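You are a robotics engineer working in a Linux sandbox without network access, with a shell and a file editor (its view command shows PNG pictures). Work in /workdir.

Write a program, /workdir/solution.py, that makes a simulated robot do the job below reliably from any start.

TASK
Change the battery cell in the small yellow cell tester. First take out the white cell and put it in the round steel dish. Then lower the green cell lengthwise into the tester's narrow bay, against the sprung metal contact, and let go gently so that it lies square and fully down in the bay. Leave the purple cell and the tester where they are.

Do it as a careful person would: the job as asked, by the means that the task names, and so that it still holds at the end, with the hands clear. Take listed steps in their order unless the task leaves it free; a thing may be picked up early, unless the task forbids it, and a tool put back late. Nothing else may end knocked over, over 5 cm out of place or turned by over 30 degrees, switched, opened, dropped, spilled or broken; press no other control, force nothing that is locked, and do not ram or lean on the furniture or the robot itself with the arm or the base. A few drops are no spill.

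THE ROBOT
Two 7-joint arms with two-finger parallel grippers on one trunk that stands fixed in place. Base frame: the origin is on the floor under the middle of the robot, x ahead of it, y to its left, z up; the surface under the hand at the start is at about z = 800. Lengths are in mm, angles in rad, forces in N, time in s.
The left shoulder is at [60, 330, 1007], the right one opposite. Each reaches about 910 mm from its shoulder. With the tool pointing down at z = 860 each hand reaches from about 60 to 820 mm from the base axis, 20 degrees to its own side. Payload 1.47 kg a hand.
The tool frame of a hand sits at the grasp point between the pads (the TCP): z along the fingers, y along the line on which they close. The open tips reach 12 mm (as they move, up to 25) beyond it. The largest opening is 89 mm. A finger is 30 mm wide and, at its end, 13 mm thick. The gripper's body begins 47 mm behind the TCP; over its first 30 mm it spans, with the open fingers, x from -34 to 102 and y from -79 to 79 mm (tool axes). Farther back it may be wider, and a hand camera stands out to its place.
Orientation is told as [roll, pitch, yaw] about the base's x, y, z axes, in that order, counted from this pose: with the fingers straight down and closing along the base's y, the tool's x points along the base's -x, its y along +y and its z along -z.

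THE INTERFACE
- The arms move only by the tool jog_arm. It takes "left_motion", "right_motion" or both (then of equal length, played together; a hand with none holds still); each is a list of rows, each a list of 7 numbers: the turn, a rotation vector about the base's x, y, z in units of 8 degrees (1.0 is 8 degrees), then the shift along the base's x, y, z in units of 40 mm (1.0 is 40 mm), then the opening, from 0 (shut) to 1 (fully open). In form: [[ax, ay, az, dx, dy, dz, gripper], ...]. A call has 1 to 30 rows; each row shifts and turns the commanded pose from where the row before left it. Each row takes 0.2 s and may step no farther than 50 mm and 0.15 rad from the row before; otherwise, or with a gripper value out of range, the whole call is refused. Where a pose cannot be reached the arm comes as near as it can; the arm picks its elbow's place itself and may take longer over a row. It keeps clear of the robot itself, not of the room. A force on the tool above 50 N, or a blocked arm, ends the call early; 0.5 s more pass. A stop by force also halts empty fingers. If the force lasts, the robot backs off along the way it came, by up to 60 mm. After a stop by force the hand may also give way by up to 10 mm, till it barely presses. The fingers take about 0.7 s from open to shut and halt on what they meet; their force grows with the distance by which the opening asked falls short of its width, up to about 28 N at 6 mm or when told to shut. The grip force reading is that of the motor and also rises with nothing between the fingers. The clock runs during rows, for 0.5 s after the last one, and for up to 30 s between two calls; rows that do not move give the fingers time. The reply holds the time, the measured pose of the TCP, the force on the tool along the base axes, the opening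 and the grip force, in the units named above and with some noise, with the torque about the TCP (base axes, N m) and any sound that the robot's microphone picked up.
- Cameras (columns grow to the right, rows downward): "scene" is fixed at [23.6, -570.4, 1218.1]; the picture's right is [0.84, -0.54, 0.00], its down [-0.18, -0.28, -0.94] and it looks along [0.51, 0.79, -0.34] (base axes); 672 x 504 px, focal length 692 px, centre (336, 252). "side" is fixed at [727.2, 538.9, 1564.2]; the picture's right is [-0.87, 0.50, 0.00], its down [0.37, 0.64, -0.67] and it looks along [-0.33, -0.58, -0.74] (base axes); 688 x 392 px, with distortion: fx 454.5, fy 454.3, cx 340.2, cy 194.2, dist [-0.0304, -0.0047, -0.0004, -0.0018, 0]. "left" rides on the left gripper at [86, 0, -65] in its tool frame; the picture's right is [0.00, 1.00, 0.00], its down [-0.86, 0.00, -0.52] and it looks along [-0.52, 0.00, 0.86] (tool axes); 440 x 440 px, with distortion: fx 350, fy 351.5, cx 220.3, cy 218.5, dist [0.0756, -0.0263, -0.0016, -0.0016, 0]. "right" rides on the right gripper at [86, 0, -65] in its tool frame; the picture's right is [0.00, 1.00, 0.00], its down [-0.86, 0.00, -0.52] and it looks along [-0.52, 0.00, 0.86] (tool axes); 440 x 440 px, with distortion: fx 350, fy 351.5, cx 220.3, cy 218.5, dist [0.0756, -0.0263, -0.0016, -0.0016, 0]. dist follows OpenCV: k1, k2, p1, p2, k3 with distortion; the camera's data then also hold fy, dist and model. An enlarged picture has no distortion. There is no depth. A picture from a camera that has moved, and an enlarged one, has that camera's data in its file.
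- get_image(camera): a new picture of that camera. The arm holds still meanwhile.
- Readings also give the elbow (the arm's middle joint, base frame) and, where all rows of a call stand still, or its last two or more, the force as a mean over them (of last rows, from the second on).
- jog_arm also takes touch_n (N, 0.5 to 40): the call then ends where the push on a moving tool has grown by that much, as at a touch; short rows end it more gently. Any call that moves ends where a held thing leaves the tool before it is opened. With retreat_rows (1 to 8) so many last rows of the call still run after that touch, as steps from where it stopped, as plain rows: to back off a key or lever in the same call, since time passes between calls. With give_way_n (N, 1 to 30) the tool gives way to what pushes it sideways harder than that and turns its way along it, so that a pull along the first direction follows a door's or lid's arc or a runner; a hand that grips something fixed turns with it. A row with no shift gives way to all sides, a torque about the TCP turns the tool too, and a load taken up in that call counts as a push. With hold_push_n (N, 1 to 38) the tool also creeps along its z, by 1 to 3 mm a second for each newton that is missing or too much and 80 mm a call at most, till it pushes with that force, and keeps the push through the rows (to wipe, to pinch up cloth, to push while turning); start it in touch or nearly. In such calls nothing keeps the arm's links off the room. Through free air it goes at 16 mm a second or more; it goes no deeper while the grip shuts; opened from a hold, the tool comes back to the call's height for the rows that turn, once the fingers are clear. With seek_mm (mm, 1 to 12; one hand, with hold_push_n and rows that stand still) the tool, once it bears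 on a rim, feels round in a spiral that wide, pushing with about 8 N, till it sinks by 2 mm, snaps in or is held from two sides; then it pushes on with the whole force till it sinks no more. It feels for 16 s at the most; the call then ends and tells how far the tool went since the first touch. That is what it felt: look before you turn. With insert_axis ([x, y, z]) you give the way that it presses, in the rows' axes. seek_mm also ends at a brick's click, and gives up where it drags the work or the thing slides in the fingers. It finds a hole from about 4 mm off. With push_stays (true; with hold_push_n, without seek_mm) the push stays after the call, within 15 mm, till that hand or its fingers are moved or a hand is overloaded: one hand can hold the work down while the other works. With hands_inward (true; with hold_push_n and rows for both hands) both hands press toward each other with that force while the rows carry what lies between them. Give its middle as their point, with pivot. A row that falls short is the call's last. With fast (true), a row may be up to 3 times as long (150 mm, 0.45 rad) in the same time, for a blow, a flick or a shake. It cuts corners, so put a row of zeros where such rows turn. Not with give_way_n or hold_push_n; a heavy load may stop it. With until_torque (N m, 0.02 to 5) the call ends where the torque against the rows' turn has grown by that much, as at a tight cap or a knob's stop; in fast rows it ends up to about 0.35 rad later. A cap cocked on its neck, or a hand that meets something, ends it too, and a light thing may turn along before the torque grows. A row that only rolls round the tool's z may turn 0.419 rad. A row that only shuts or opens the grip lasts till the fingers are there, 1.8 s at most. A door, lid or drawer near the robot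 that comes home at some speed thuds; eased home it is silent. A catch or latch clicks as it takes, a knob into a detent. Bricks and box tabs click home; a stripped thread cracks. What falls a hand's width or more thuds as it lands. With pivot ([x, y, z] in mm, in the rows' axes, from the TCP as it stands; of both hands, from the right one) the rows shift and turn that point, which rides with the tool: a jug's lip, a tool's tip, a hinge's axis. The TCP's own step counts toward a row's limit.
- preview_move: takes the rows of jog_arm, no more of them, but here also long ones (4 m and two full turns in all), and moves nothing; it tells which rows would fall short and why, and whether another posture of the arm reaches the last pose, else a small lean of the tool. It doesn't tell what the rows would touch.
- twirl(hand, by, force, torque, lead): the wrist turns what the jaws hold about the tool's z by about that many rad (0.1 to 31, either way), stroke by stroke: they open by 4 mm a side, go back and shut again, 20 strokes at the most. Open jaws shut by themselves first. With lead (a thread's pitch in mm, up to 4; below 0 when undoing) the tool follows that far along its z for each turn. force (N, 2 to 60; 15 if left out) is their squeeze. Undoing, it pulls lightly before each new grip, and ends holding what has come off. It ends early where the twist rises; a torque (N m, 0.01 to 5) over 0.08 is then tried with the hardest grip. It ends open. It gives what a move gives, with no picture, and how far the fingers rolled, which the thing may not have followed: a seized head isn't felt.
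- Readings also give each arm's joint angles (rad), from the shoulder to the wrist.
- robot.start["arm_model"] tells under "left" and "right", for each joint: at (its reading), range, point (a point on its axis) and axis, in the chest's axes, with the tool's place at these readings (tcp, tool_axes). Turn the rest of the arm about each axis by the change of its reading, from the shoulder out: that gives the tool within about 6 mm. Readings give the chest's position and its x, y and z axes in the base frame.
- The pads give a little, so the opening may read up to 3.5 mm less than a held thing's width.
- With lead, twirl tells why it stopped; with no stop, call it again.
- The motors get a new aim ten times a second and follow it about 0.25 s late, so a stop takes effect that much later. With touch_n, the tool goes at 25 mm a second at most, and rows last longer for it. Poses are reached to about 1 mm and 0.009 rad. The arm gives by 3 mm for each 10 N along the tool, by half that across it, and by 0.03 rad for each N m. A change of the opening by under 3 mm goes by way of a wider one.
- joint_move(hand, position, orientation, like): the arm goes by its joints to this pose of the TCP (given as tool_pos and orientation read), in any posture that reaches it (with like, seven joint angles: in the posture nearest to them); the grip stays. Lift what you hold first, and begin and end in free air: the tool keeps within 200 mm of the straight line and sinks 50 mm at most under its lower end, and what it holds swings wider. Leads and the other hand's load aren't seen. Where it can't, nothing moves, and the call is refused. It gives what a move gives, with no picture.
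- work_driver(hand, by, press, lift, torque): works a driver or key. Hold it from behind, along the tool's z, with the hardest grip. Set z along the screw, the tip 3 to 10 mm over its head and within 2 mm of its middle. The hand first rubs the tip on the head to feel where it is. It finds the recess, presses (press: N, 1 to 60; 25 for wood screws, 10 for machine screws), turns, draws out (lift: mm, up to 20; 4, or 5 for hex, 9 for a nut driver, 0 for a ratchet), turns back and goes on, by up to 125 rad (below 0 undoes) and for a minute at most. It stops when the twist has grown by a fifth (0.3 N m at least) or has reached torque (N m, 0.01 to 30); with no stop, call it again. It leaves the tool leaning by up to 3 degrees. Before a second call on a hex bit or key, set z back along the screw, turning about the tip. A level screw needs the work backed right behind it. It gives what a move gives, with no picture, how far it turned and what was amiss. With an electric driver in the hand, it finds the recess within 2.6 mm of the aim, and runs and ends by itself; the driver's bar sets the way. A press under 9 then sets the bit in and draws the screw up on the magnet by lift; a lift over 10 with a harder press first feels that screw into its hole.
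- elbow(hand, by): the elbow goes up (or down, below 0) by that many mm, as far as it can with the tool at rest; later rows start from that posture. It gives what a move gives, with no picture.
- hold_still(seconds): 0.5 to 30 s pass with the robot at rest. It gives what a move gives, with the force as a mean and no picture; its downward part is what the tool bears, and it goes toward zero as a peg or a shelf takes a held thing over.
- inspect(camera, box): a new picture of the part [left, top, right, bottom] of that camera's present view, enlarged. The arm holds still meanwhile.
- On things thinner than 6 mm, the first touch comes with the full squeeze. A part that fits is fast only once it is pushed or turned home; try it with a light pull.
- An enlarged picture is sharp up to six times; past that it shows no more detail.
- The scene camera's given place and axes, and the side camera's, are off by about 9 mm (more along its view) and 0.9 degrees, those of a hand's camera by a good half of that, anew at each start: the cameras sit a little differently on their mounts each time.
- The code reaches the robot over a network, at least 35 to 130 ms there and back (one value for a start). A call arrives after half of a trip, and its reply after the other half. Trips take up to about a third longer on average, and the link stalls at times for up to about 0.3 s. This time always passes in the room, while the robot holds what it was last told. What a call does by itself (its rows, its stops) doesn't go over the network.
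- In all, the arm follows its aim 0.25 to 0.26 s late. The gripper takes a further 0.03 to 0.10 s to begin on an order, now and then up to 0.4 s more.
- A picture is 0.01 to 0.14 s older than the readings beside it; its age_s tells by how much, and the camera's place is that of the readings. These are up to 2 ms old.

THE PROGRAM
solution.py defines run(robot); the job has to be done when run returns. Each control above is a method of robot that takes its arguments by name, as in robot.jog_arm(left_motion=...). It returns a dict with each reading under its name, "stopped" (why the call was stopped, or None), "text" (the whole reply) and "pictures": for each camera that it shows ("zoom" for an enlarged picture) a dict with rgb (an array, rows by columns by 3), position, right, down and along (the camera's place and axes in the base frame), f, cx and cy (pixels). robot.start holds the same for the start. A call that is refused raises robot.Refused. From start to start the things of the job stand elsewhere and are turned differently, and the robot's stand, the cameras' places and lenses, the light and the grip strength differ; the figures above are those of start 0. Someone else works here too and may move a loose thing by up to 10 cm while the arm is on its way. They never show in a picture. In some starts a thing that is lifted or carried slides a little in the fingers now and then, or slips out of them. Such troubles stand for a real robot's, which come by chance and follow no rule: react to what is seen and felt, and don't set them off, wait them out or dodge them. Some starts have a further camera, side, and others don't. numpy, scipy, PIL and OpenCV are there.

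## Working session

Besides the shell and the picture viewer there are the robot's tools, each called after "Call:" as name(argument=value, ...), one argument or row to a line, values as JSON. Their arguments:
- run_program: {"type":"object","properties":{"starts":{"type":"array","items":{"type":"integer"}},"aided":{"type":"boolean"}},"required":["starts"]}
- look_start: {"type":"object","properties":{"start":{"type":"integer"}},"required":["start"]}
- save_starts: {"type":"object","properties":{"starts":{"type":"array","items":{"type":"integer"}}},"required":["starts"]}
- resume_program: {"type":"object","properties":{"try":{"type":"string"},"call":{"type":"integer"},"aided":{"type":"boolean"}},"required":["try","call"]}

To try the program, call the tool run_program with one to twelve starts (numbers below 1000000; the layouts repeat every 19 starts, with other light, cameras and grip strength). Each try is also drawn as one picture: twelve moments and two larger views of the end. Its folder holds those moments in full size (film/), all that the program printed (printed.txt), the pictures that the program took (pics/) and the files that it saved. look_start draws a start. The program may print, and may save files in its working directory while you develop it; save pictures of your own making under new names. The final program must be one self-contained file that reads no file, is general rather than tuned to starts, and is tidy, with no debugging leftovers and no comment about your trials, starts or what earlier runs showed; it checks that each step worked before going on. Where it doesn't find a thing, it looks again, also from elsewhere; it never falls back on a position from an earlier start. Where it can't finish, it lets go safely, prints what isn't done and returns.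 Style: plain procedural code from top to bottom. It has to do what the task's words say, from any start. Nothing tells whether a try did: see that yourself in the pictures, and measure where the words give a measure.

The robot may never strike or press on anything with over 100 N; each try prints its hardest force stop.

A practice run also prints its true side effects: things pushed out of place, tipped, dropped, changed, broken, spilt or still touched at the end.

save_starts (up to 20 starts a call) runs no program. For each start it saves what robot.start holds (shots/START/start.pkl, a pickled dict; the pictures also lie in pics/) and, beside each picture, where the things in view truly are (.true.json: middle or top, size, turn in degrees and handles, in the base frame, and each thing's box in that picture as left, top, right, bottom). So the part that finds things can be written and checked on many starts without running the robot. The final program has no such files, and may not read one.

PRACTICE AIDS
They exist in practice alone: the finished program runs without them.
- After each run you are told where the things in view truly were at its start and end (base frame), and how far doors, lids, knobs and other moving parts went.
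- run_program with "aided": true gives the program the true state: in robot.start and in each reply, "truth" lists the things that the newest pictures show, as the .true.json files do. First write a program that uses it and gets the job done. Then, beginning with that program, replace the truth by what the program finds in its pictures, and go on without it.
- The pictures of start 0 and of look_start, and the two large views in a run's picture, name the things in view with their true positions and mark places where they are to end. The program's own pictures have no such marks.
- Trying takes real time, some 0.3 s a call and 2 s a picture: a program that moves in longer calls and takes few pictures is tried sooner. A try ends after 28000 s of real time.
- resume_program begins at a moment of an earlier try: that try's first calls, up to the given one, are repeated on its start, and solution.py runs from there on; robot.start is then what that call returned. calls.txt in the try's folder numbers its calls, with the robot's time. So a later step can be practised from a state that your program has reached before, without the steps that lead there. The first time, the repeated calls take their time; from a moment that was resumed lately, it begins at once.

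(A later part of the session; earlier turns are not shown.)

View /workdir/pics/z.png

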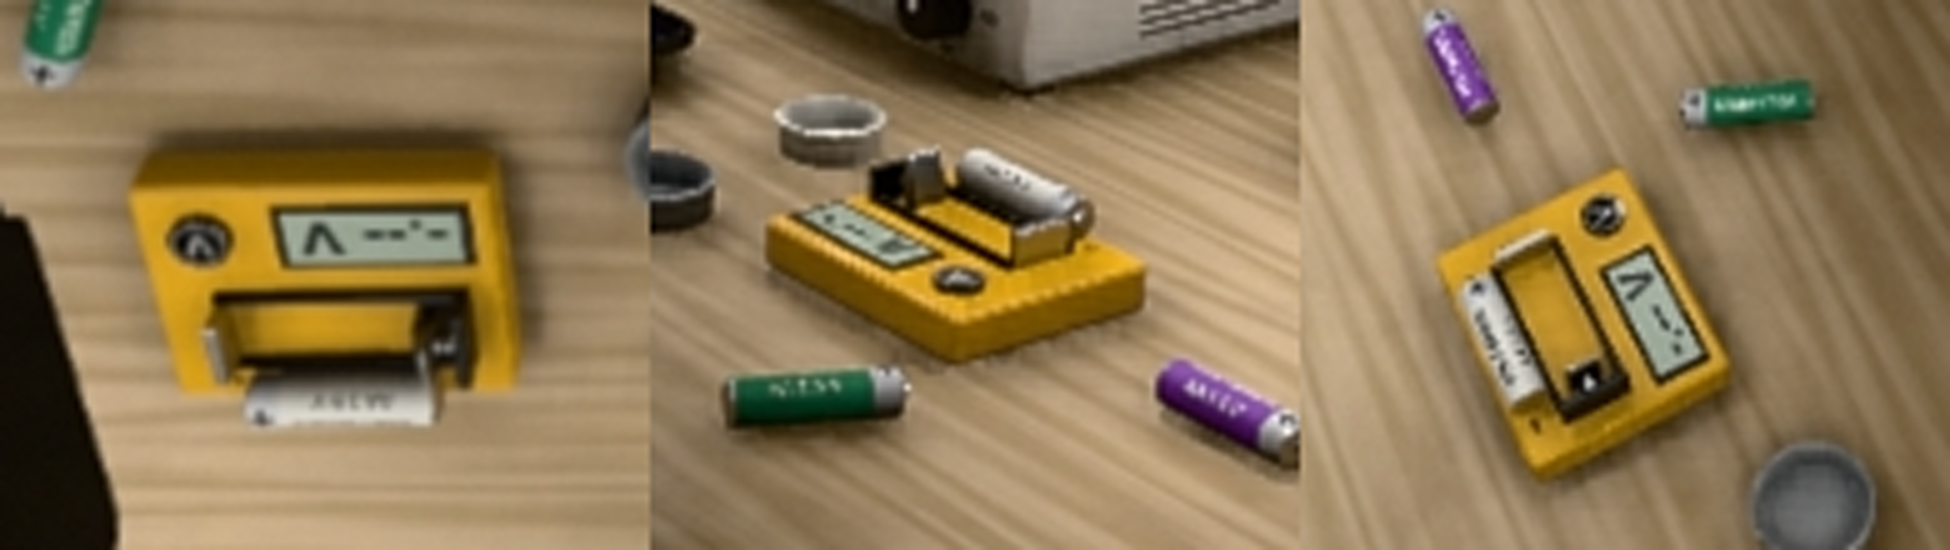

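View /workdir/pics/m_scene.png

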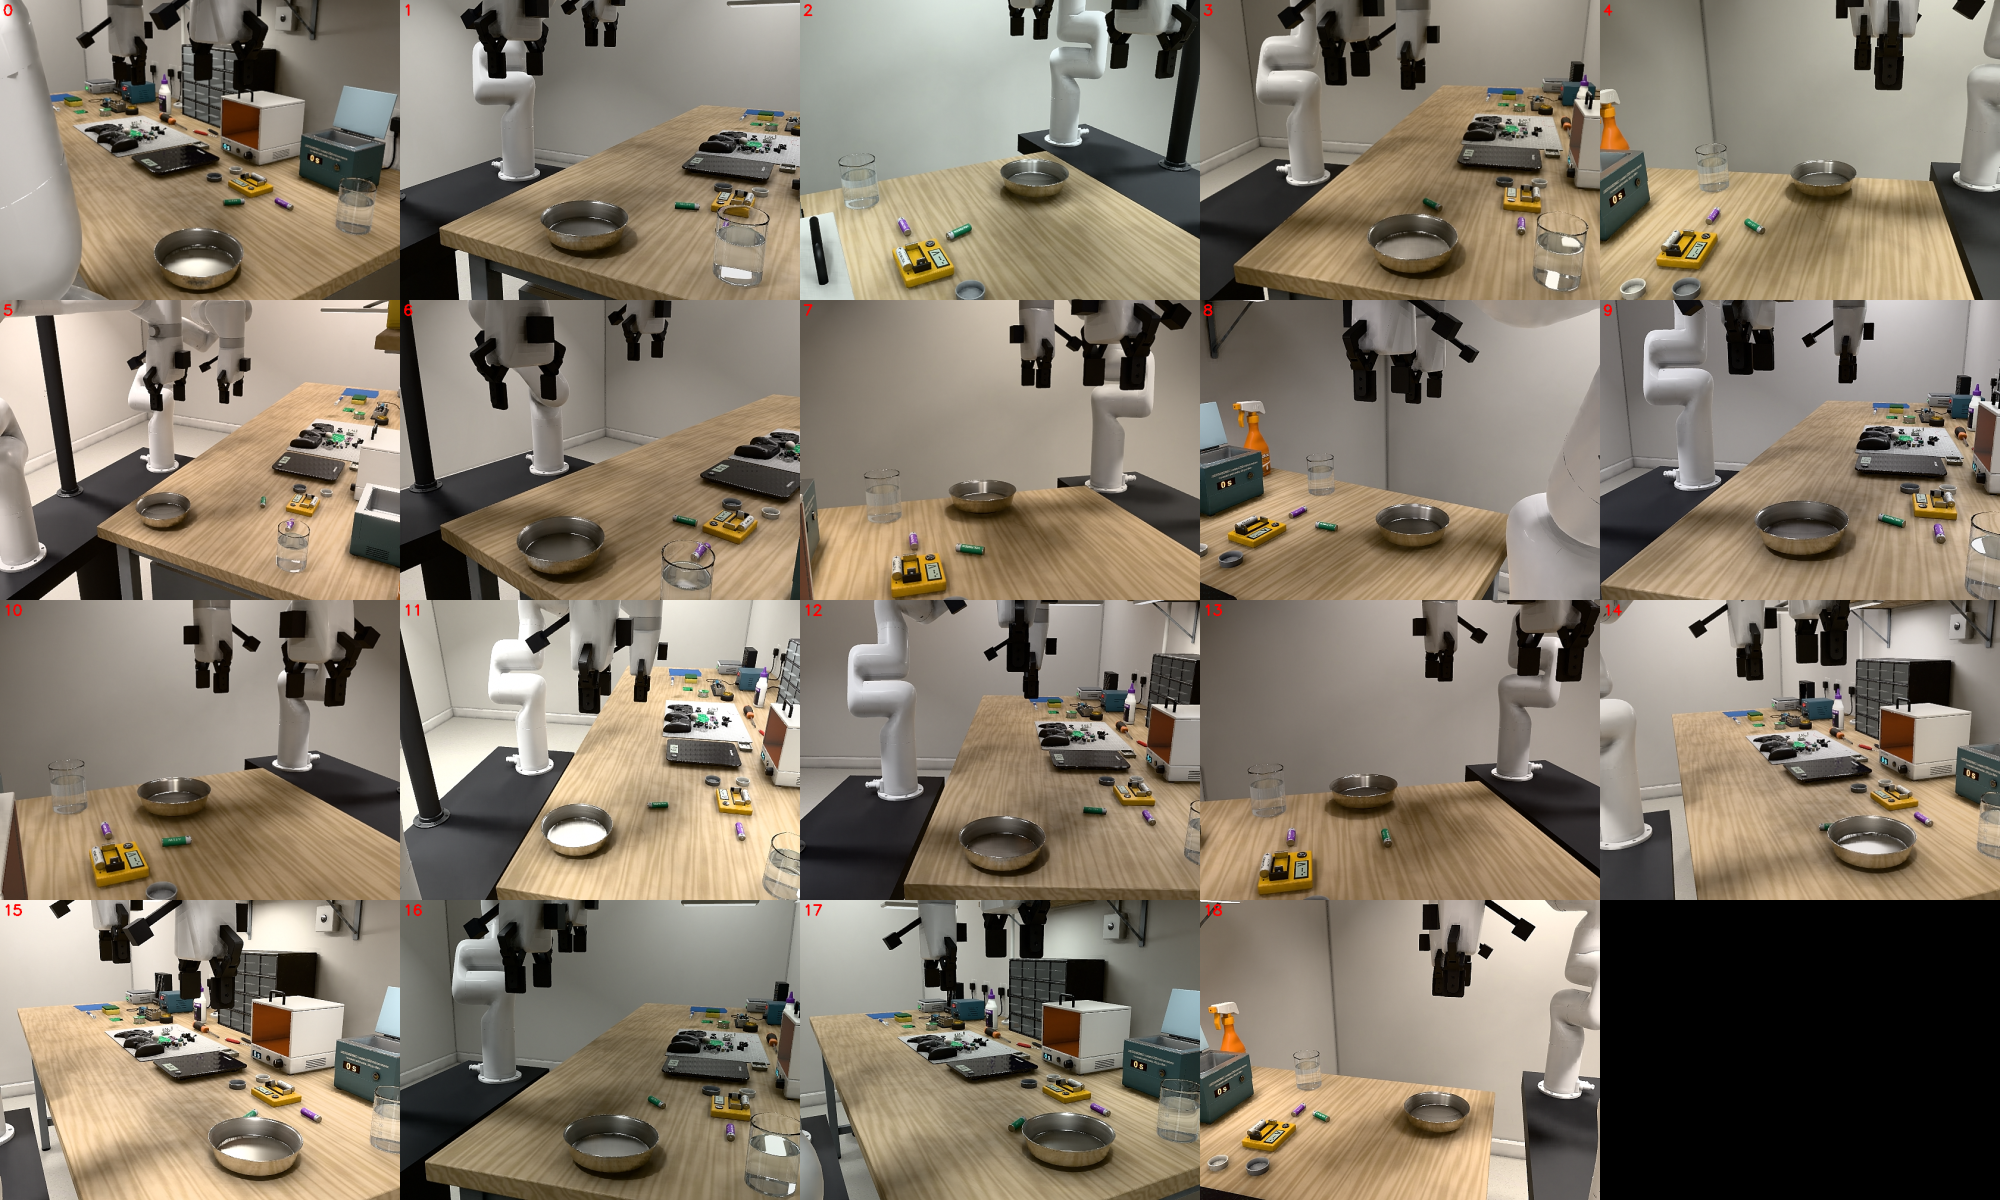

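View /workdir/pics/m_left.png

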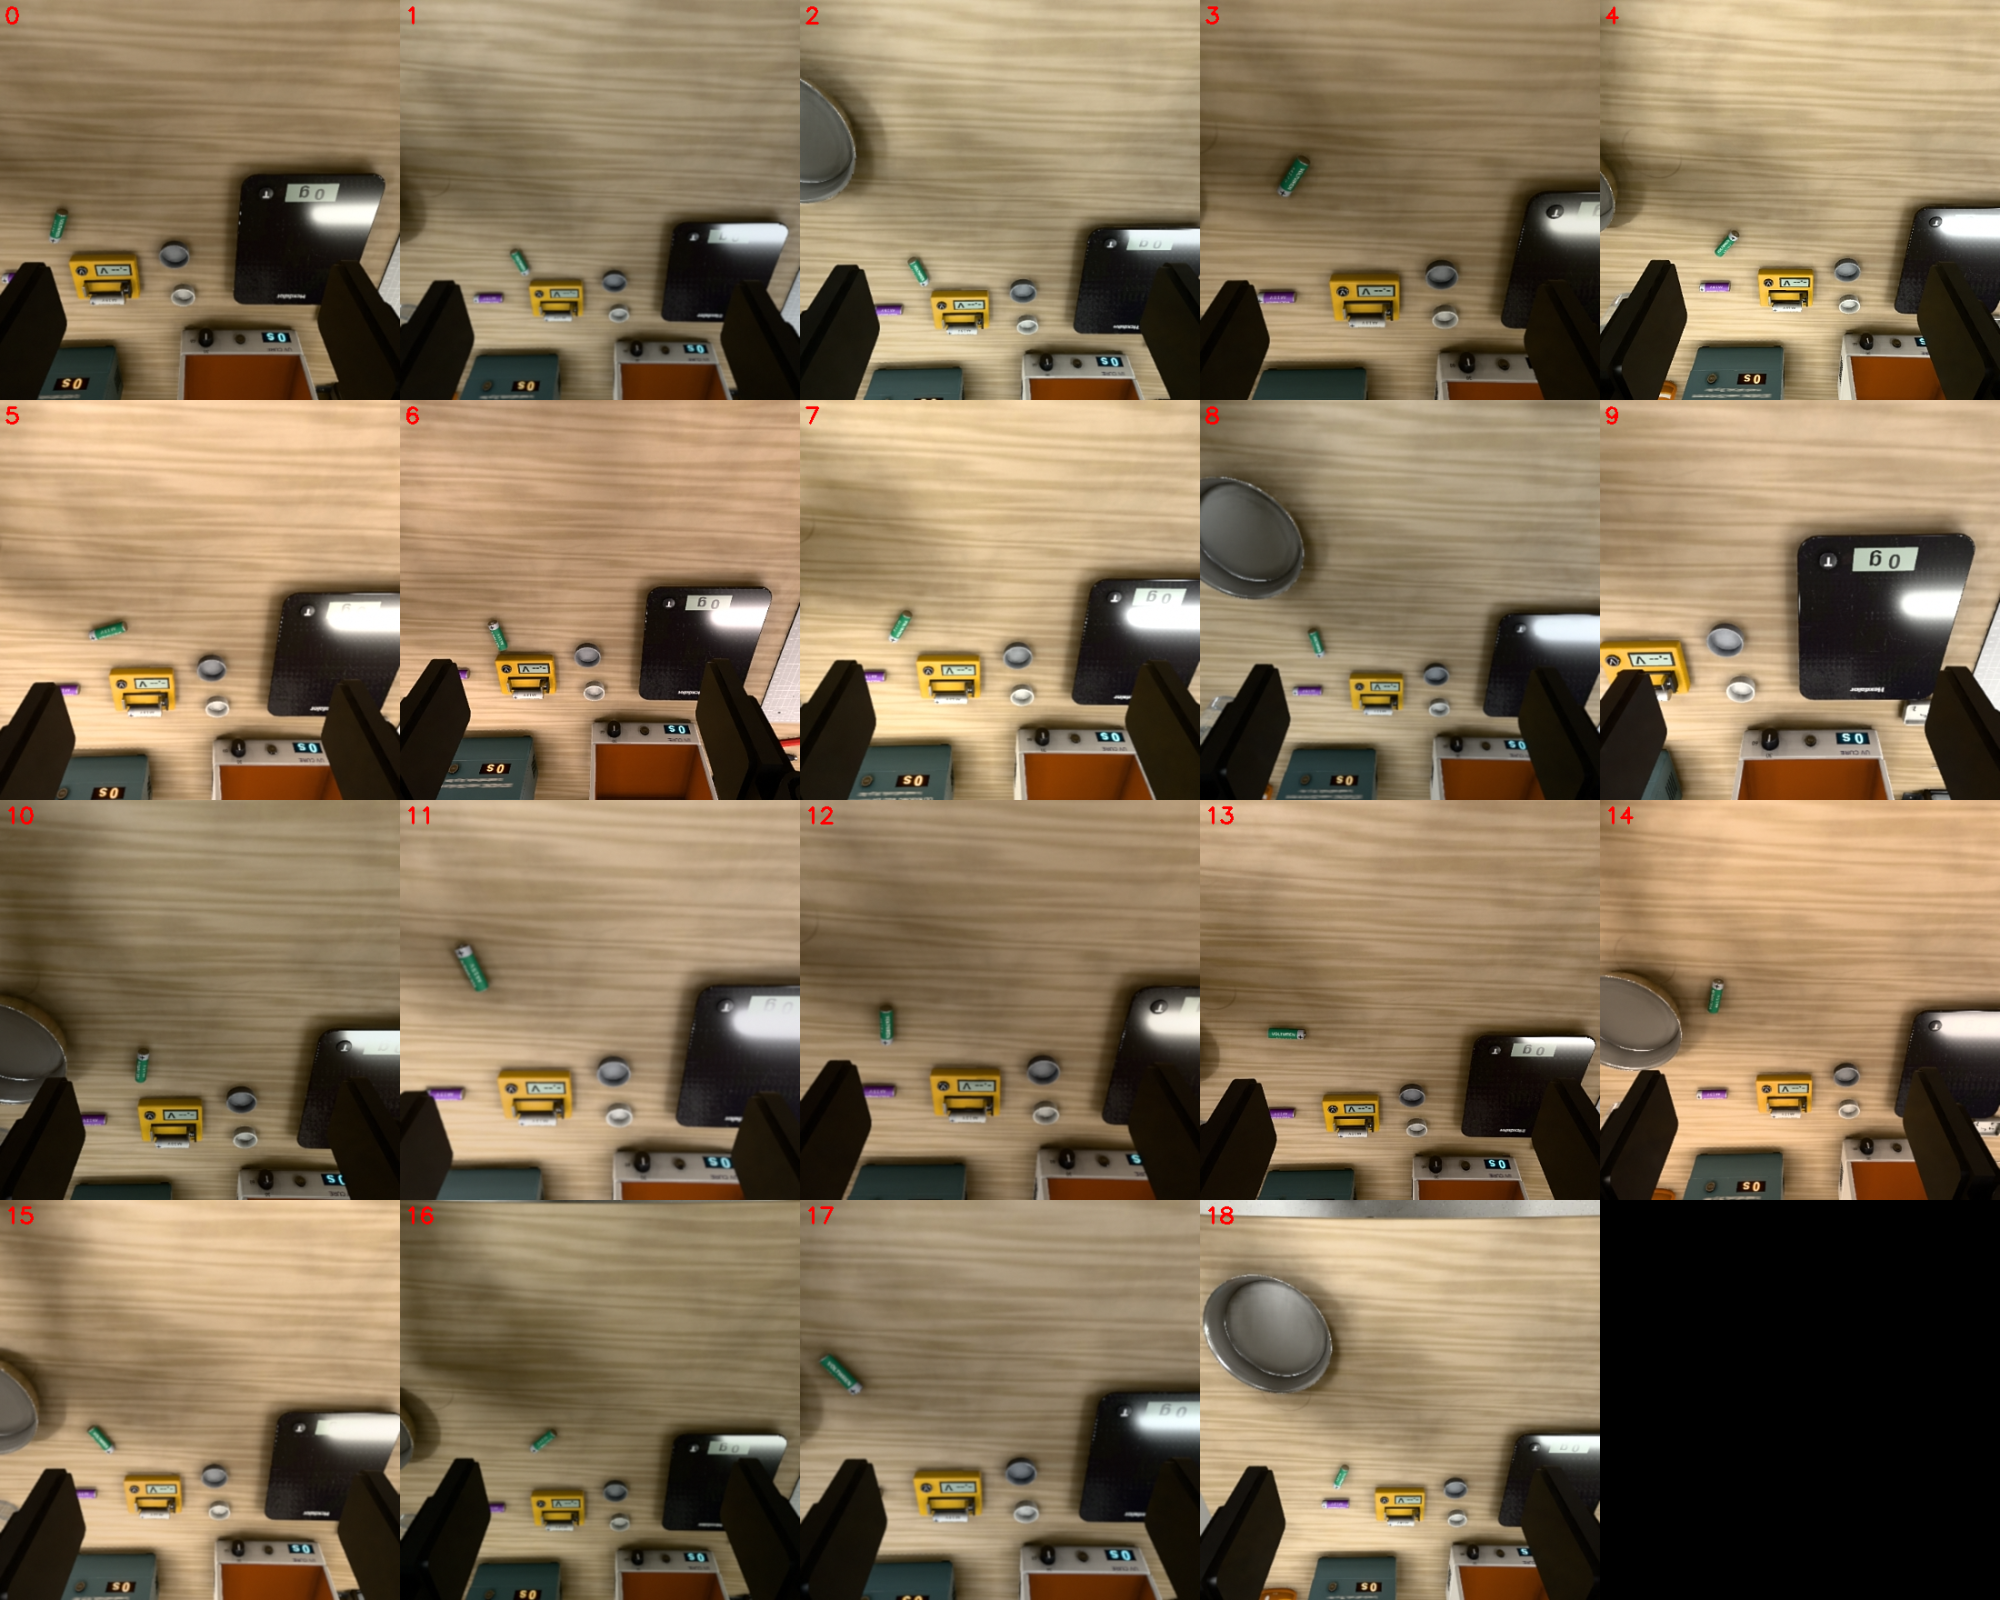

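```bash
cd /workdir; mkdir -p dev; cat > dev/lib0.py <<'E'
import numpy as np, cv2, pickle
from scipy.spatial.transform import Rotation as Rot
R0=np.diag([-1.,1,-1])
def rmat(o): return Rot.from_euler('xyz',o).as_matrix()@R0
def pose(r,h='left'): return np.array(r[h+'_tool_pos'],float), rmat(r[h+'_orientation'])
def rows_to(r,p,o,g,h='left',step=35,turn=0.13,extra=0):
    p0,Ra=pose(r,h)
    rv=Rot.from_matrix(rmat(o)@Ra.T).as_rotvec(); d=np.array(p,float)-p0
    n=int(max(1,np.ceil(np.linalg.norm(d)/step),np.ceil(np.linalg.norm(rv)/turn)))
    return [list(np.degrees(rv)/8/n)+list(d/40/n)+[g]]*n+[[0]*6+[g]]*extra
def go(robot,r,p,o,g,h='left',step=35,extra=0,**k):
    rows=rows_to(r,p,o,g,h,step,extra=extra)
    for i in range(0,len(rows),30):
        r=robot.jog_arm(**{h+'_motion':rows[i:i+30]},**k)
    print('go',np.round(p,1),np.round(o,2),'->',r[h+'_tool_pos'],r[h+'_orientation'],r[h+'_gripper_width'],r[h+'_grasp_force'],r[h+'_ft_force'],r['stopped'],r['time_s'],list(r['pictures']))
    return r
def T(r,n):
    for t in (r['truth']['things'] if isinstance(r['truth'],dict) else r['truth']):
        if t['name']==n: return t
E
cat dev/lib0.py > solution.py; cat >> solution.py <<'E'
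def run(robot):
    r=robot.start
    print(type(r['truth']))
    c=np.array([669,171,816.])
    r=go(robot,r,[600,171,960],[0,0,0],1)
    print(r['text'])
    r=robot.get_image(camera='left'); print(r['text'], r.keys())
    r=go(robot,r,[640,171,880],[0,0,0],1)
    robot.get_image(camera='left')
    robot.inspect(camera='left',box=[110,110,330,330])
    r=go(robot,r,[669,171,880],[0,0,np.pi/2],1)
    robot.get_image(camera='left')
    robot.inspect(camera='left',box=[110,110,330,330])
    r=go(robot,r,[669,171,880],[0,0,np.pi/2],0.3,extra=4)
    robot.get_image(camera='left')
    robot.inspect(camera='scene',box=[360,220,480,340])
    r=go(robot,r,[669,171,880],[0,0,np.pi/2],0.0,extra=4)
    robot.get_image(camera='left')
    r=go(robot,r,[640,171,900],[0,0,0],1)
    r=go(robot,r,[669,171,880],[0,0,-np.pi/2],1)
    robot.get_image(camera='left')
    robot.inspect(camera='left',box=[110,110,330,330])
    r=go(robot,r,[500,250,1000],[0,0,0],1)
    robot.inspect(camera='scene',box=[375,270,470,345])
    robot.inspect(camera='side',box=[240,295,320,375])
E
```

```text
(no output)
```

Call:
run_program(
  starts=[0],
  aided=true,
)

```text
start 0: the program crashed; ended at 3 s after 2 calls; force stops 0; side effects: none; picture: runs/002_start0/film.png
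truly, at the start (base frame, mm): white battery cell middle [689.0, 171.0, 823.0], turned -90.0 degrees; dish top [360.0, -51.0, 814.0], turned 128.0 degrees; green battery cell middle [570.0, 121.0, 807.0], turned -24.0 degrees; tester bay top [669.0, 171.0, 816.0], turned -90.0 degrees; kitchen scale tare button middle [514.0, 385.0, 819.0], slid to -0.0 (shut 0.0, open 2.0); steel parts dish middle [360.0, -51.0, 821.0], turned 128.0 degrees; grey resin ball cup middle [620.0, 270.0, 806.0], turned -90.0 degrees; kitchen scale middle [600.0, 440.0, 809.0], turned -90.0 degrees; sprung contact middle [669.0, 195.0, 824.0], slid to -0.0 (shut 0.0, open 5.0); cell tester key middle [638.0, 142.0, 818.0], slid to -0.0 (shut 0.0, open 2.0); cell tester middle [660.0, 170.0, 814.0], turned -90.0 degrees; white resin ball cup middle [700.0, 280.0, 806.0], turned -90.0 degrees; lab beaker middle [710.0, -95.0, 847.0], turned -90.0 degrees; purple battery cell middle [659.0, 50.0, 807.0], turned -90.0 degrees; curing time dial middle [772.0, 315.0, 826.0], turned to 0.0 degrees (shut 0.0, open 180.0)
truly, at the end (base frame, mm): white battery cell middle [689.0, 171.0, 823.0], turned -90.0 degrees; dish top [360.0, -51.0, 814.0], turned 128.0 degrees; green battery cell middle [570.0, 121.0, 807.0], turned -24.0 degrees; tester bay top [669.0, 171.0, 816.0], turned -90.0 degrees; cell tester key middle [638.0, 142.0, 818.0], slid to -0.0 (shut 0.0, open 2.0); sprung contact middle [669.0, 195.0, 824.0], slid to -0.0 (shut 0.0, open 5.0); cell tester middle [660.0, 170.0, 814.0], turned -90.0 degrees; grey resin ball cup middle [620.0, 270.0, 806.0], turned -90.0 degrees; purple battery cell middle [659.0, 50.0, 807.0], turned -90.0 degrees; white resin ball cup middle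 [700.0, 280.0, 806.0], turned -90.0 degrees; curing time dial middle [772.0, 315.0, 826.0], turned to 0.0 degrees (shut 0.0, open 180.0); kitchen scale tare button middle [514.0, 385.0, 819.0], slid to -0.0 (shut 0.0, open 2.0); ultrasonic bath start key middle [818.0, 40.0, 867.0], slid to -0.0 (shut 0.0, open 2.0); curing box start key middle [778.0, 370.0, 825.0], slid to -0.0 (shut 0.0, open 2.0); kitchen scale middle [600.0, 440.0, 809.0], turned -90.0 degrees; lab beaker middle [710.0, -95.0, 847.0], turned -90.0 degrees
truly, parts that move: kitchen scale tare button slides from 0 (shut) to 2 (open) mm: -0 at the start, -0 to -0 on the way, -0 at the end; sprung contact slides from 0 (shut) to 5 (open) mm: -0 at the start, -0 to -0 on the way, -0 at the end; cell tester key slides from 0 (shut) to 2 (open) mm: -0 at the start, -0 to -0 on the way, -0 at the end; curing time dial turns from 0 (shut) to 180 (open) degrees: 0 at the start, 0 to 0 on the way, 0 at the end; ultrasonic bath start key slides from 0 (shut) to 2 (open) mm: -0 at the start, -0 to -0 on the way, -0 at the end; curing box start key slides from 0 (shut) to 2 (open) mm: -0 at the start, -0 to -0 on the way, -0 at the end
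<class 'list'>
go [600 171 960] [0 0 0] -> [599.0, 170.8, 961.4] [0.0, 0.0, 0.0] 88.8 0.1 [0.4, -0.2, 0.2] None 2.9 []
time_s: 2.9
left_tool_pos: [599.0, 170.8, 961.4]
left_orientation: [0.0, 0.0, 0.0]
left_ft_force: [0.4, -0.2, 0.2]
left_moment: [-0.02, -0.04, 0.02]
left_gripper_width: 88.8
left_grasp_force: 0.1
left_joint angles: [0.822, 0.375, -0.635, 1.651, 0.236, 1.194, -3.011]
left_elbow: [183.1, 243.7, 1262.7]
right_tool_pos: [384.8, -73.7, 1132.5]
right_orientation: [0.0, 0.0, 0.0]
right_ft_force: [-0.7, -0.1, -0.9]
right_moment: [-0.01, 0.01, 0.01]
right_gripper_width: 89.0
right_grasp_force: 0.1
right_joint angles: [0.644, -0.195, 0.021, 1.775, 0.003, 1.562, -2.477]
right_elbow: [54.2, -330.4, 1303.6]
left joints allow a turn about the tool's z of: [0.0, -6.283]
chest position: [-0.0, -0.1, 1007.0]
chest axes: [[1.0, 0.0, 0.0], [0.0, 1.0, 0.0], [0.0, 0.0, 1.0]]
taken dict_keys(['stopped', 'text', 'taken', 'truth', 'pictures'])
Traceback (most recent call last):
  File "solution.py", line 27, in run
    r=go(robot,r,[640,171,880],[0,0,0],1)
  File "solution.py", line 12, in go
    rows=rows_to(r,p,o,g,h,step,extra=extra)
  File "solution.py", line 7, in rows_to
    p0,Ra=pose(r,h)
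          ~~~~^^^^^
  File "solution.py", line 5, in pose
    def pose(r,h='left'): return np.array(r[h+'_tool_pos'],float), rmat(r[h+'_orientation'])
                                          ~^^^^^^^^^^^^^^^
KeyError: 'left_tool_pos'
```

```bash
cd /workdir; cat dev/lib0.py > solution.py; cat >> solution.py <<'E'
def run(robot):
    r=robot.start
    r=go(robot,r,[600,171,960],[0,0,0],1)
    q=robot.get_image(camera='left'); print({k:v for k,v in q['pictures']['left'].items() if k!='rgb'})
    r=go(robot,r,[640,171,880],[0,0,0],1)
    robot.get_image(camera='left')
    q=robot.inspect(camera='left',box=[110,110,330,330]); print({k:v for k,v in q['pictures']['zoom'].items() if k!='rgb'},q['pictures']['zoom']['rgb'].shape)
    r=go(robot,r,[669,171,880],[0,0,np.pi/2],1)
    robot.get_image(camera='left')
    robot.inspect(camera='left',box=[110,60,330,280])
    r=go(robot,r,[669,171,880],[0,0,np.pi/2],0.3,extra=4)
    robot.get_image(camera='left')
    robot.inspect(camera='scene',box=[360,220,480,340])
    r=go(robot,r,[669,171,880],[0,0,np.pi/2],0.0,extra=4)
    robot.get_image(camera='left')
    r=go(robot,r,[669,171,900],[0,0,np.pi],1)
    print(r['text'])
    robot.get_image(camera='left')
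    r=go(robot,r,[669,171,900],[0,0,1.5*np.pi],1)
    print(r['text'])
    robot.get_image(camera='left')
    robot.inspect(camera='left',box=[110,60,330,280])
    r=go(robot,r,[500,250,1000],[0,0,np.pi],1)
    robot.inspect(camera='scene',box=[375,270,470,345])
    robot.inspect(camera='side',box=[240,295,320,375])
E
```

```text
(no output)
```

Call:
run_program(
  starts=[0],
  aided=true,
)

```text
start 0: the program ran to its end; ended at 20 s after 21 calls; force stops 0; side effects: none; picture: runs/003_start0/film.png
truly, at the start (base frame, mm): white battery cell middle [689.0, 171.0, 823.0], turned -90.0 degrees; dish top [360.0, -51.0, 814.0], turned 128.0 degrees; green battery cell middle [570.0, 121.0, 807.0], turned -24.0 degrees; tester bay top [669.0, 171.0, 816.0], turned -90.0 degrees; kitchen scale tare button middle [514.0, 385.0, 819.0], slid to -0.0 (shut 0.0, open 2.0); steel parts dish middle [360.0, -51.0, 821.0], turned 128.0 degrees; grey resin ball cup middle [620.0, 270.0, 806.0], turned -90.0 degrees; kitchen scale middle [600.0, 440.0, 809.0], turned -90.0 degrees; sprung contact middle [669.0, 195.0, 824.0], slid to -0.0 (shut 0.0, open 5.0); cell tester key middle [638.0, 142.0, 818.0], slid to -0.0 (shut 0.0, open 2.0); cell tester middle [660.0, 170.0, 814.0], turned -90.0 degrees; white resin ball cup middle [700.0, 280.0, 806.0], turned -90.0 degrees; lab beaker middle [710.0, -95.0, 847.0], turned -90.0 degrees; purple battery cell middle [659.0, 50.0, 807.0], turned -90.0 degrees; curing time dial middle [772.0, 315.0, 826.0], turned to 0.0 degrees (shut 0.0, open 180.0)
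truly, at the end (base frame, mm): white battery cell middle [689.0, 171.0, 823.0], turned -90.0 degrees; dish top [360.0, -51.0, 814.0], turned 128.0 degrees; green battery cell middle [570.0, 121.0, 807.0], turned -24.0 degrees; tester bay top [669.0, 171.0, 816.0], turned -90.0 degrees; kitchen scale tare button middle [514.0, 385.0, 819.0], slid to -0.0 (shut 0.0, open 2.0); grey resin ball cup middle [620.0, 270.0, 806.0], turned -90.0 degrees; sprung contact middle [669.0, 195.0, 824.0], slid to -0.0 (shut 0.0, open 5.0); cell tester key middle [638.0, 142.0, 818.0], slid to -0.0 (shut 0.0, open 2.0); cell tester middle [660.0, 170.0, 814.0], turned -90.0 degrees; white resin ball cup middle [700.0, 280.0, 806.0], turned -90.0 degrees; kitchen scale middle [600.0, 440.0, 809.0], turned -90.0 degrees; purple battery cell middle [659.0, 50.0, 807.0], turned -90.0 degrees; steel parts dish middle [360.0, -51.0, 821.0], turned 128.0 degrees; curing time dial middle [772.0, 315.0, 826.0], turned to 0.0 degrees (shut 0.0, open 180.0); curing box start key middle [778.0, 370.0, 825.0], slid to -0.0 (shut 0.0, open 2.0); curing box lid middle [863.0, 370.0, 975.0], turned to -0.0 degrees (shut 0.0, open 100.0)
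truly, parts that move: kitchen scale tare button slides from 0 (shut) to 2 (open) mm: -0 at the start, -0 to -0 on the way, -0 at the end; sprung contact slides from 0 (shut) to 5 (open) mm: -0 at the start, -0 to -0 on the way, -0 at the end; cell tester key slides from 0 (shut) to 2 (open) mm: -0 at the start, -0 to -0 on the way, -0 at the end; curing time dial turns from 0 (shut) to 180 (open) degrees: 0 at the start, 0 to 0 on the way, 0 at the end; ultrasonic bath start key slides from 0 (shut) to 2 (open) mm: -0 at the start, -0 to -0 on the way, -0 at the end; curing box start key slides from 0 (shut) to 2 (open) mm: -0 at the start, -0 to -0 on the way, -0 at the end; curing box lid turns from 0 (shut) to 100 (open) degrees: -0 at the start, -0 to -0 on the way, -0 at the end
8, 170.8, 945.3]), 'right': array([-6.e-04,  1.e+00, -9.e-04]), 'down': array([0.8556, 0.001 , 0.5175]), 'along': array([ 5.175e-01, -5.000e-04, -8.556e-01]), 'f': 704.8, 'cx': 220.2, 'cy': 216.6, 'age_s': 0.028} (440, 440, 3)
go [669 171 880] [0.   0.   1.57] -> [668.7, 171.0, 879.8] [0.0, 0.002, 1.567] 88.8 0.1 [0.4, -0.1, 0.0] None 6.9 []
go [669 171 880] [0.   0.   1.57] -> [668.6, 170.7, 880.2] [-0.004, -0.004, 1.576] 26.8 0.1 [0.1, -0.3, 1.1] None 8.6 []
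go [669 171 880] [0.   0.   1.57] -> [669.3, 171.2, 880.2] [0.002, 0.005, 1.567] 0.0 23.0 [0.0, 0.5, -0.2] None 10.4 []
go [669 171 900] [0.   0.   3.14] -> [669.6, 170.1, 899.4] [0.002, -0.003, -3.14] 88.9 0.0 [0.5, 0.7, -0.6] None 13.6 []
time_s: 13.6
left_tool_pos: [669.6, 170.1, 899.4]
left_orientation: [0.002, -0.003, -3.14]
left_ft_force: [0.5, 0.7, -0.6]
left_moment: [0.0, 0.0, 0.0]
left_gripper_width: 88.9
left_grasp_force: 0.0
left_joint angles: [0.892, 0.857, -1.0, 1.347, 0.719, 1.318, -0.119]
left_elbow: [245.0, 172.9, 1176.3]
right_tool_pos: [384.8, -73.7, 1132.5]
right_orientation: [0.0, 0.0, 0.0]
right_ft_force: [0.2, 0.0, -0.2]
right_moment: [-0.02, 0.01, 0.03]
right_gripper_width: 89.0
right_grasp_force: 0.0
right_joint angles: [0.644, -0.195, 0.021, 1.775, 0.003, 1.562, -2.477]
right_elbow: [54.6, -330.8, 1304.5]
left joints allow a turn about the tool's z of: [3.142, -3.316]
chest position: [0.1, -0.1, 1007.0]
chest axes: [[1.0, 0.0, -0.0001], [0.0, 1.0, 0.0], [0.0001, 0.0, 1.0]]
go [669 171 900] [0.   0.   4.71] -> [669.2, 171.6, 899.9] [-0.002, -0.001, -1.565] 88.9 0.2 [-0.1, 0.2, -0.2] None 16.9 []
time_s: 16.9
left_tool_pos: [669.2, 171.6, 899.9]
left_orientation: [-0.002, -0.001, -1.565]
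left_ft_force: [-0.1, 0.2, -0.2]
left_moment: [0.0, 0.02, -0.02]
left_gripper_width: 88.9
left_grasp_force: 0.2
left_joint angles: [0.969, 0.983, -1.206, 1.335, 0.906, 1.412, 1.377]
left_elbow: [244.6, 146.5, 1152.1]
right_tool_pos: [384.8, -73.8, 1132.5]
right_orientation: [0.0, 0.0, 0.0]
right_ft_force: [-0.1, 0.0, -0.6]
right_moment: [0.02, 0.02, 0.0]
right_gripper_width: 89.0
right_grasp_force: 0.1
right_joint angles: [0.644, -0.195, 0.021, 1.775, 0.003, 1.562, -2.477]
right_elbow: [54.6, -330.8, 1304.5]
left joints allow a turn about the tool's z of: [4.712, -1.745]
chest position: [-0.0, -0.1, 1007.0]
chest axes: [[1.0, 0.0, 0.0], [0.0, 1.0, 0.0], [0.0, 0.0, 1.0]]
go [ 500  250 1000] [0.   0.   3.14] -> [500.2, 251.2, 1000.4] [-0.002, 0.003, 3.136] 88.9 0.1 [-0.4, 0.2, -0.3] None 20.2 []
```

```bash
cd /workdir; ls runs/003_start0 runs/003_start0/pics; cat runs/003_start0/calls.txt; head -c 1500 runs/003_start0/printed.txt; cat > dev/tile.py <<'E'
import sys,cv2,numpy as np,os
out=sys.argv[1]; cols=int(sys.argv[2]); S=int(sys.argv[3]); fs=sys.argv[4:]
ims=[]
for f in fs:
    im=cv2.imread(f); k=S/max(im.shape[:2]); im=cv2.resize(im,None,fx=k,fy=k,interpolation=cv2.INTER_CUBIC if k>1 else cv2.INTER_AREA)
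    c=np.zeros((S,S,3),np.uint8); c[:im.shape[0],:im.shape[1]]=im[:S,:S]
    p=f.split('/'); cv2.putText(c,(p[1][-8:]+' ' if len(p)>2 else '')+os.path.basename(f)[:-4],(3,14),0,0.5,(0,0,255),1); ims.append(c)
while len(ims)%cols: ims.append(ims[0]*0)
cv2.imwrite(out,np.vstack([np.hstack(ims[i:i+cols]) for i in range(0,len(ims),cols)]))
E
python3 dev/tile.py pics/t.png 4 500 $(ls runs/003_start0/pics/*.png | grep -v 000_)
```

```text
runs/003_start0:
calls.txt
film
film.png
pics
printed.txt
solution.py

runs/003_start0/pics:
000_left.json
000_left.png
000_right.json
000_right.png
000_scene.json
000_scene.png
000_side.json
000_side.png
002_left.json
002_left.png
004_left.json
004_left.png
005_zoom.json
005_zoom.png
008_left.json
008_left.png
009_zoom.json
009_zoom.png
011_left.json
011_left.png
012_zoom.json
012_zoom.png
014_left.json
014_left.png
017_left.json
017_left.png
019_left.json
019_left.png
020_zoom.json
020_zoom.png
023_zoom.json
023_zoom.png
024_zoom.json
024_zoom.png
1 2.2 s jog_arm
2 2.2 s get_image
3 3.6 s jog_arm
4 3.6 s get_image
5 3.7 s inspect
6 6.9 s jog_arm
7 7.0 s get_image
8 7.0 s inspect
9 8.6 s jog_arm
10 8.7 s get_image
11 8.8 s inspect
12 10.4 s jog_arm
13 10.4 s get_image
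14 13.6 s jog_arm
15 13.7 s get_image
16 16.9 s jog_arm
17 16.9 s get_image
18 17.0 s inspect
19 20.2 s jog_arm
20 20.3 s inspect
21 20.4 s inspect
go [600 171 960] [0 0 0] -> [600.4, 171.2, 960.8] [0.002, 0.001, 0.0] 88.8 0.1 [0.7, 0.2, 0.6] None 2.2 []
{'position': array([ 513.5,  170.6, 1026.4]), 'right': array([-1.2e-03,  1.0e+00,  9.0e-04]), 'down': array([8.563e-01, 6.000e-04, 5.165e-01]), 'along': array([ 0.5165,  0.0013, -0.8563]), 'f': 350.0, 'cx': 220.3, 'cy': 218.5, 'fy': 351.5, 'dist': array([ 0.0756, -0.0263, -0.0016, -0.0016,  0.    ]), 'model': 'radial', 'age_s': 0.044}
go [640 171 880] [0 0 0] -> [639.9, 171.5, 879.3] [0.0, 0.001, 0.0] 88.8 0.1 [-0.7, -0.3, 0.5] None 3.6 []
{'position': array([552.8, 170.8, 945.3]), 'right': array([-6.e-04,  1.e+00, -9.e-04]), 'down': array([0.8556, 0.001 , 0.5175]), 'along': array([ 5.175e-01, -5.000e-04, -8.556e-01]), 'f': 704.8, 'cx': 220.2, 'cy': 216.6, 'age_s': 0.028} (440, 440, 3)
go [669 171 880] [0.   0.   1.57] -> [668.7, 171.0, 879.8] [0.0, 0.002, 1.567] 88.8 0.1 [0.4, -0.1, 0.0] None 6.9 []
go [669 171 880] [0.   0.   1.57] -> [668.6, 170.7, 880.2] [-0.004, -0.004, 1.576] 26.8 0.1 [0.1, -0.3, 1.1] None 8.6 []
go [669 171 880] [0.   0.   1.57] -> [669.3, 171.2, 880.2] [0.002, 0.005, 1.567] 0.0 23.0 [0.0, 0.5, -0.2] None 10.4 []
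go [669 171 900] [0.   0.   3.14] -> [669.6, 170.1, 899.4] [0.002, -0.003, -3.14] 88.9 0.0 [0.5, 0.7, -0.6] None 13.6 []
time_s: 13.6
left_tool_pos: [669.6, 170.1, 899.4]
left_orientation: [0.002, -0.003, -3.14]
left_ft_force: [0.5, 0.7, -0.6]
left_moment: [0.0, 0.0, 0.0]
left_gripper_width: 88.9
left_grasp_force: 0.0
left_joint angles: [
```

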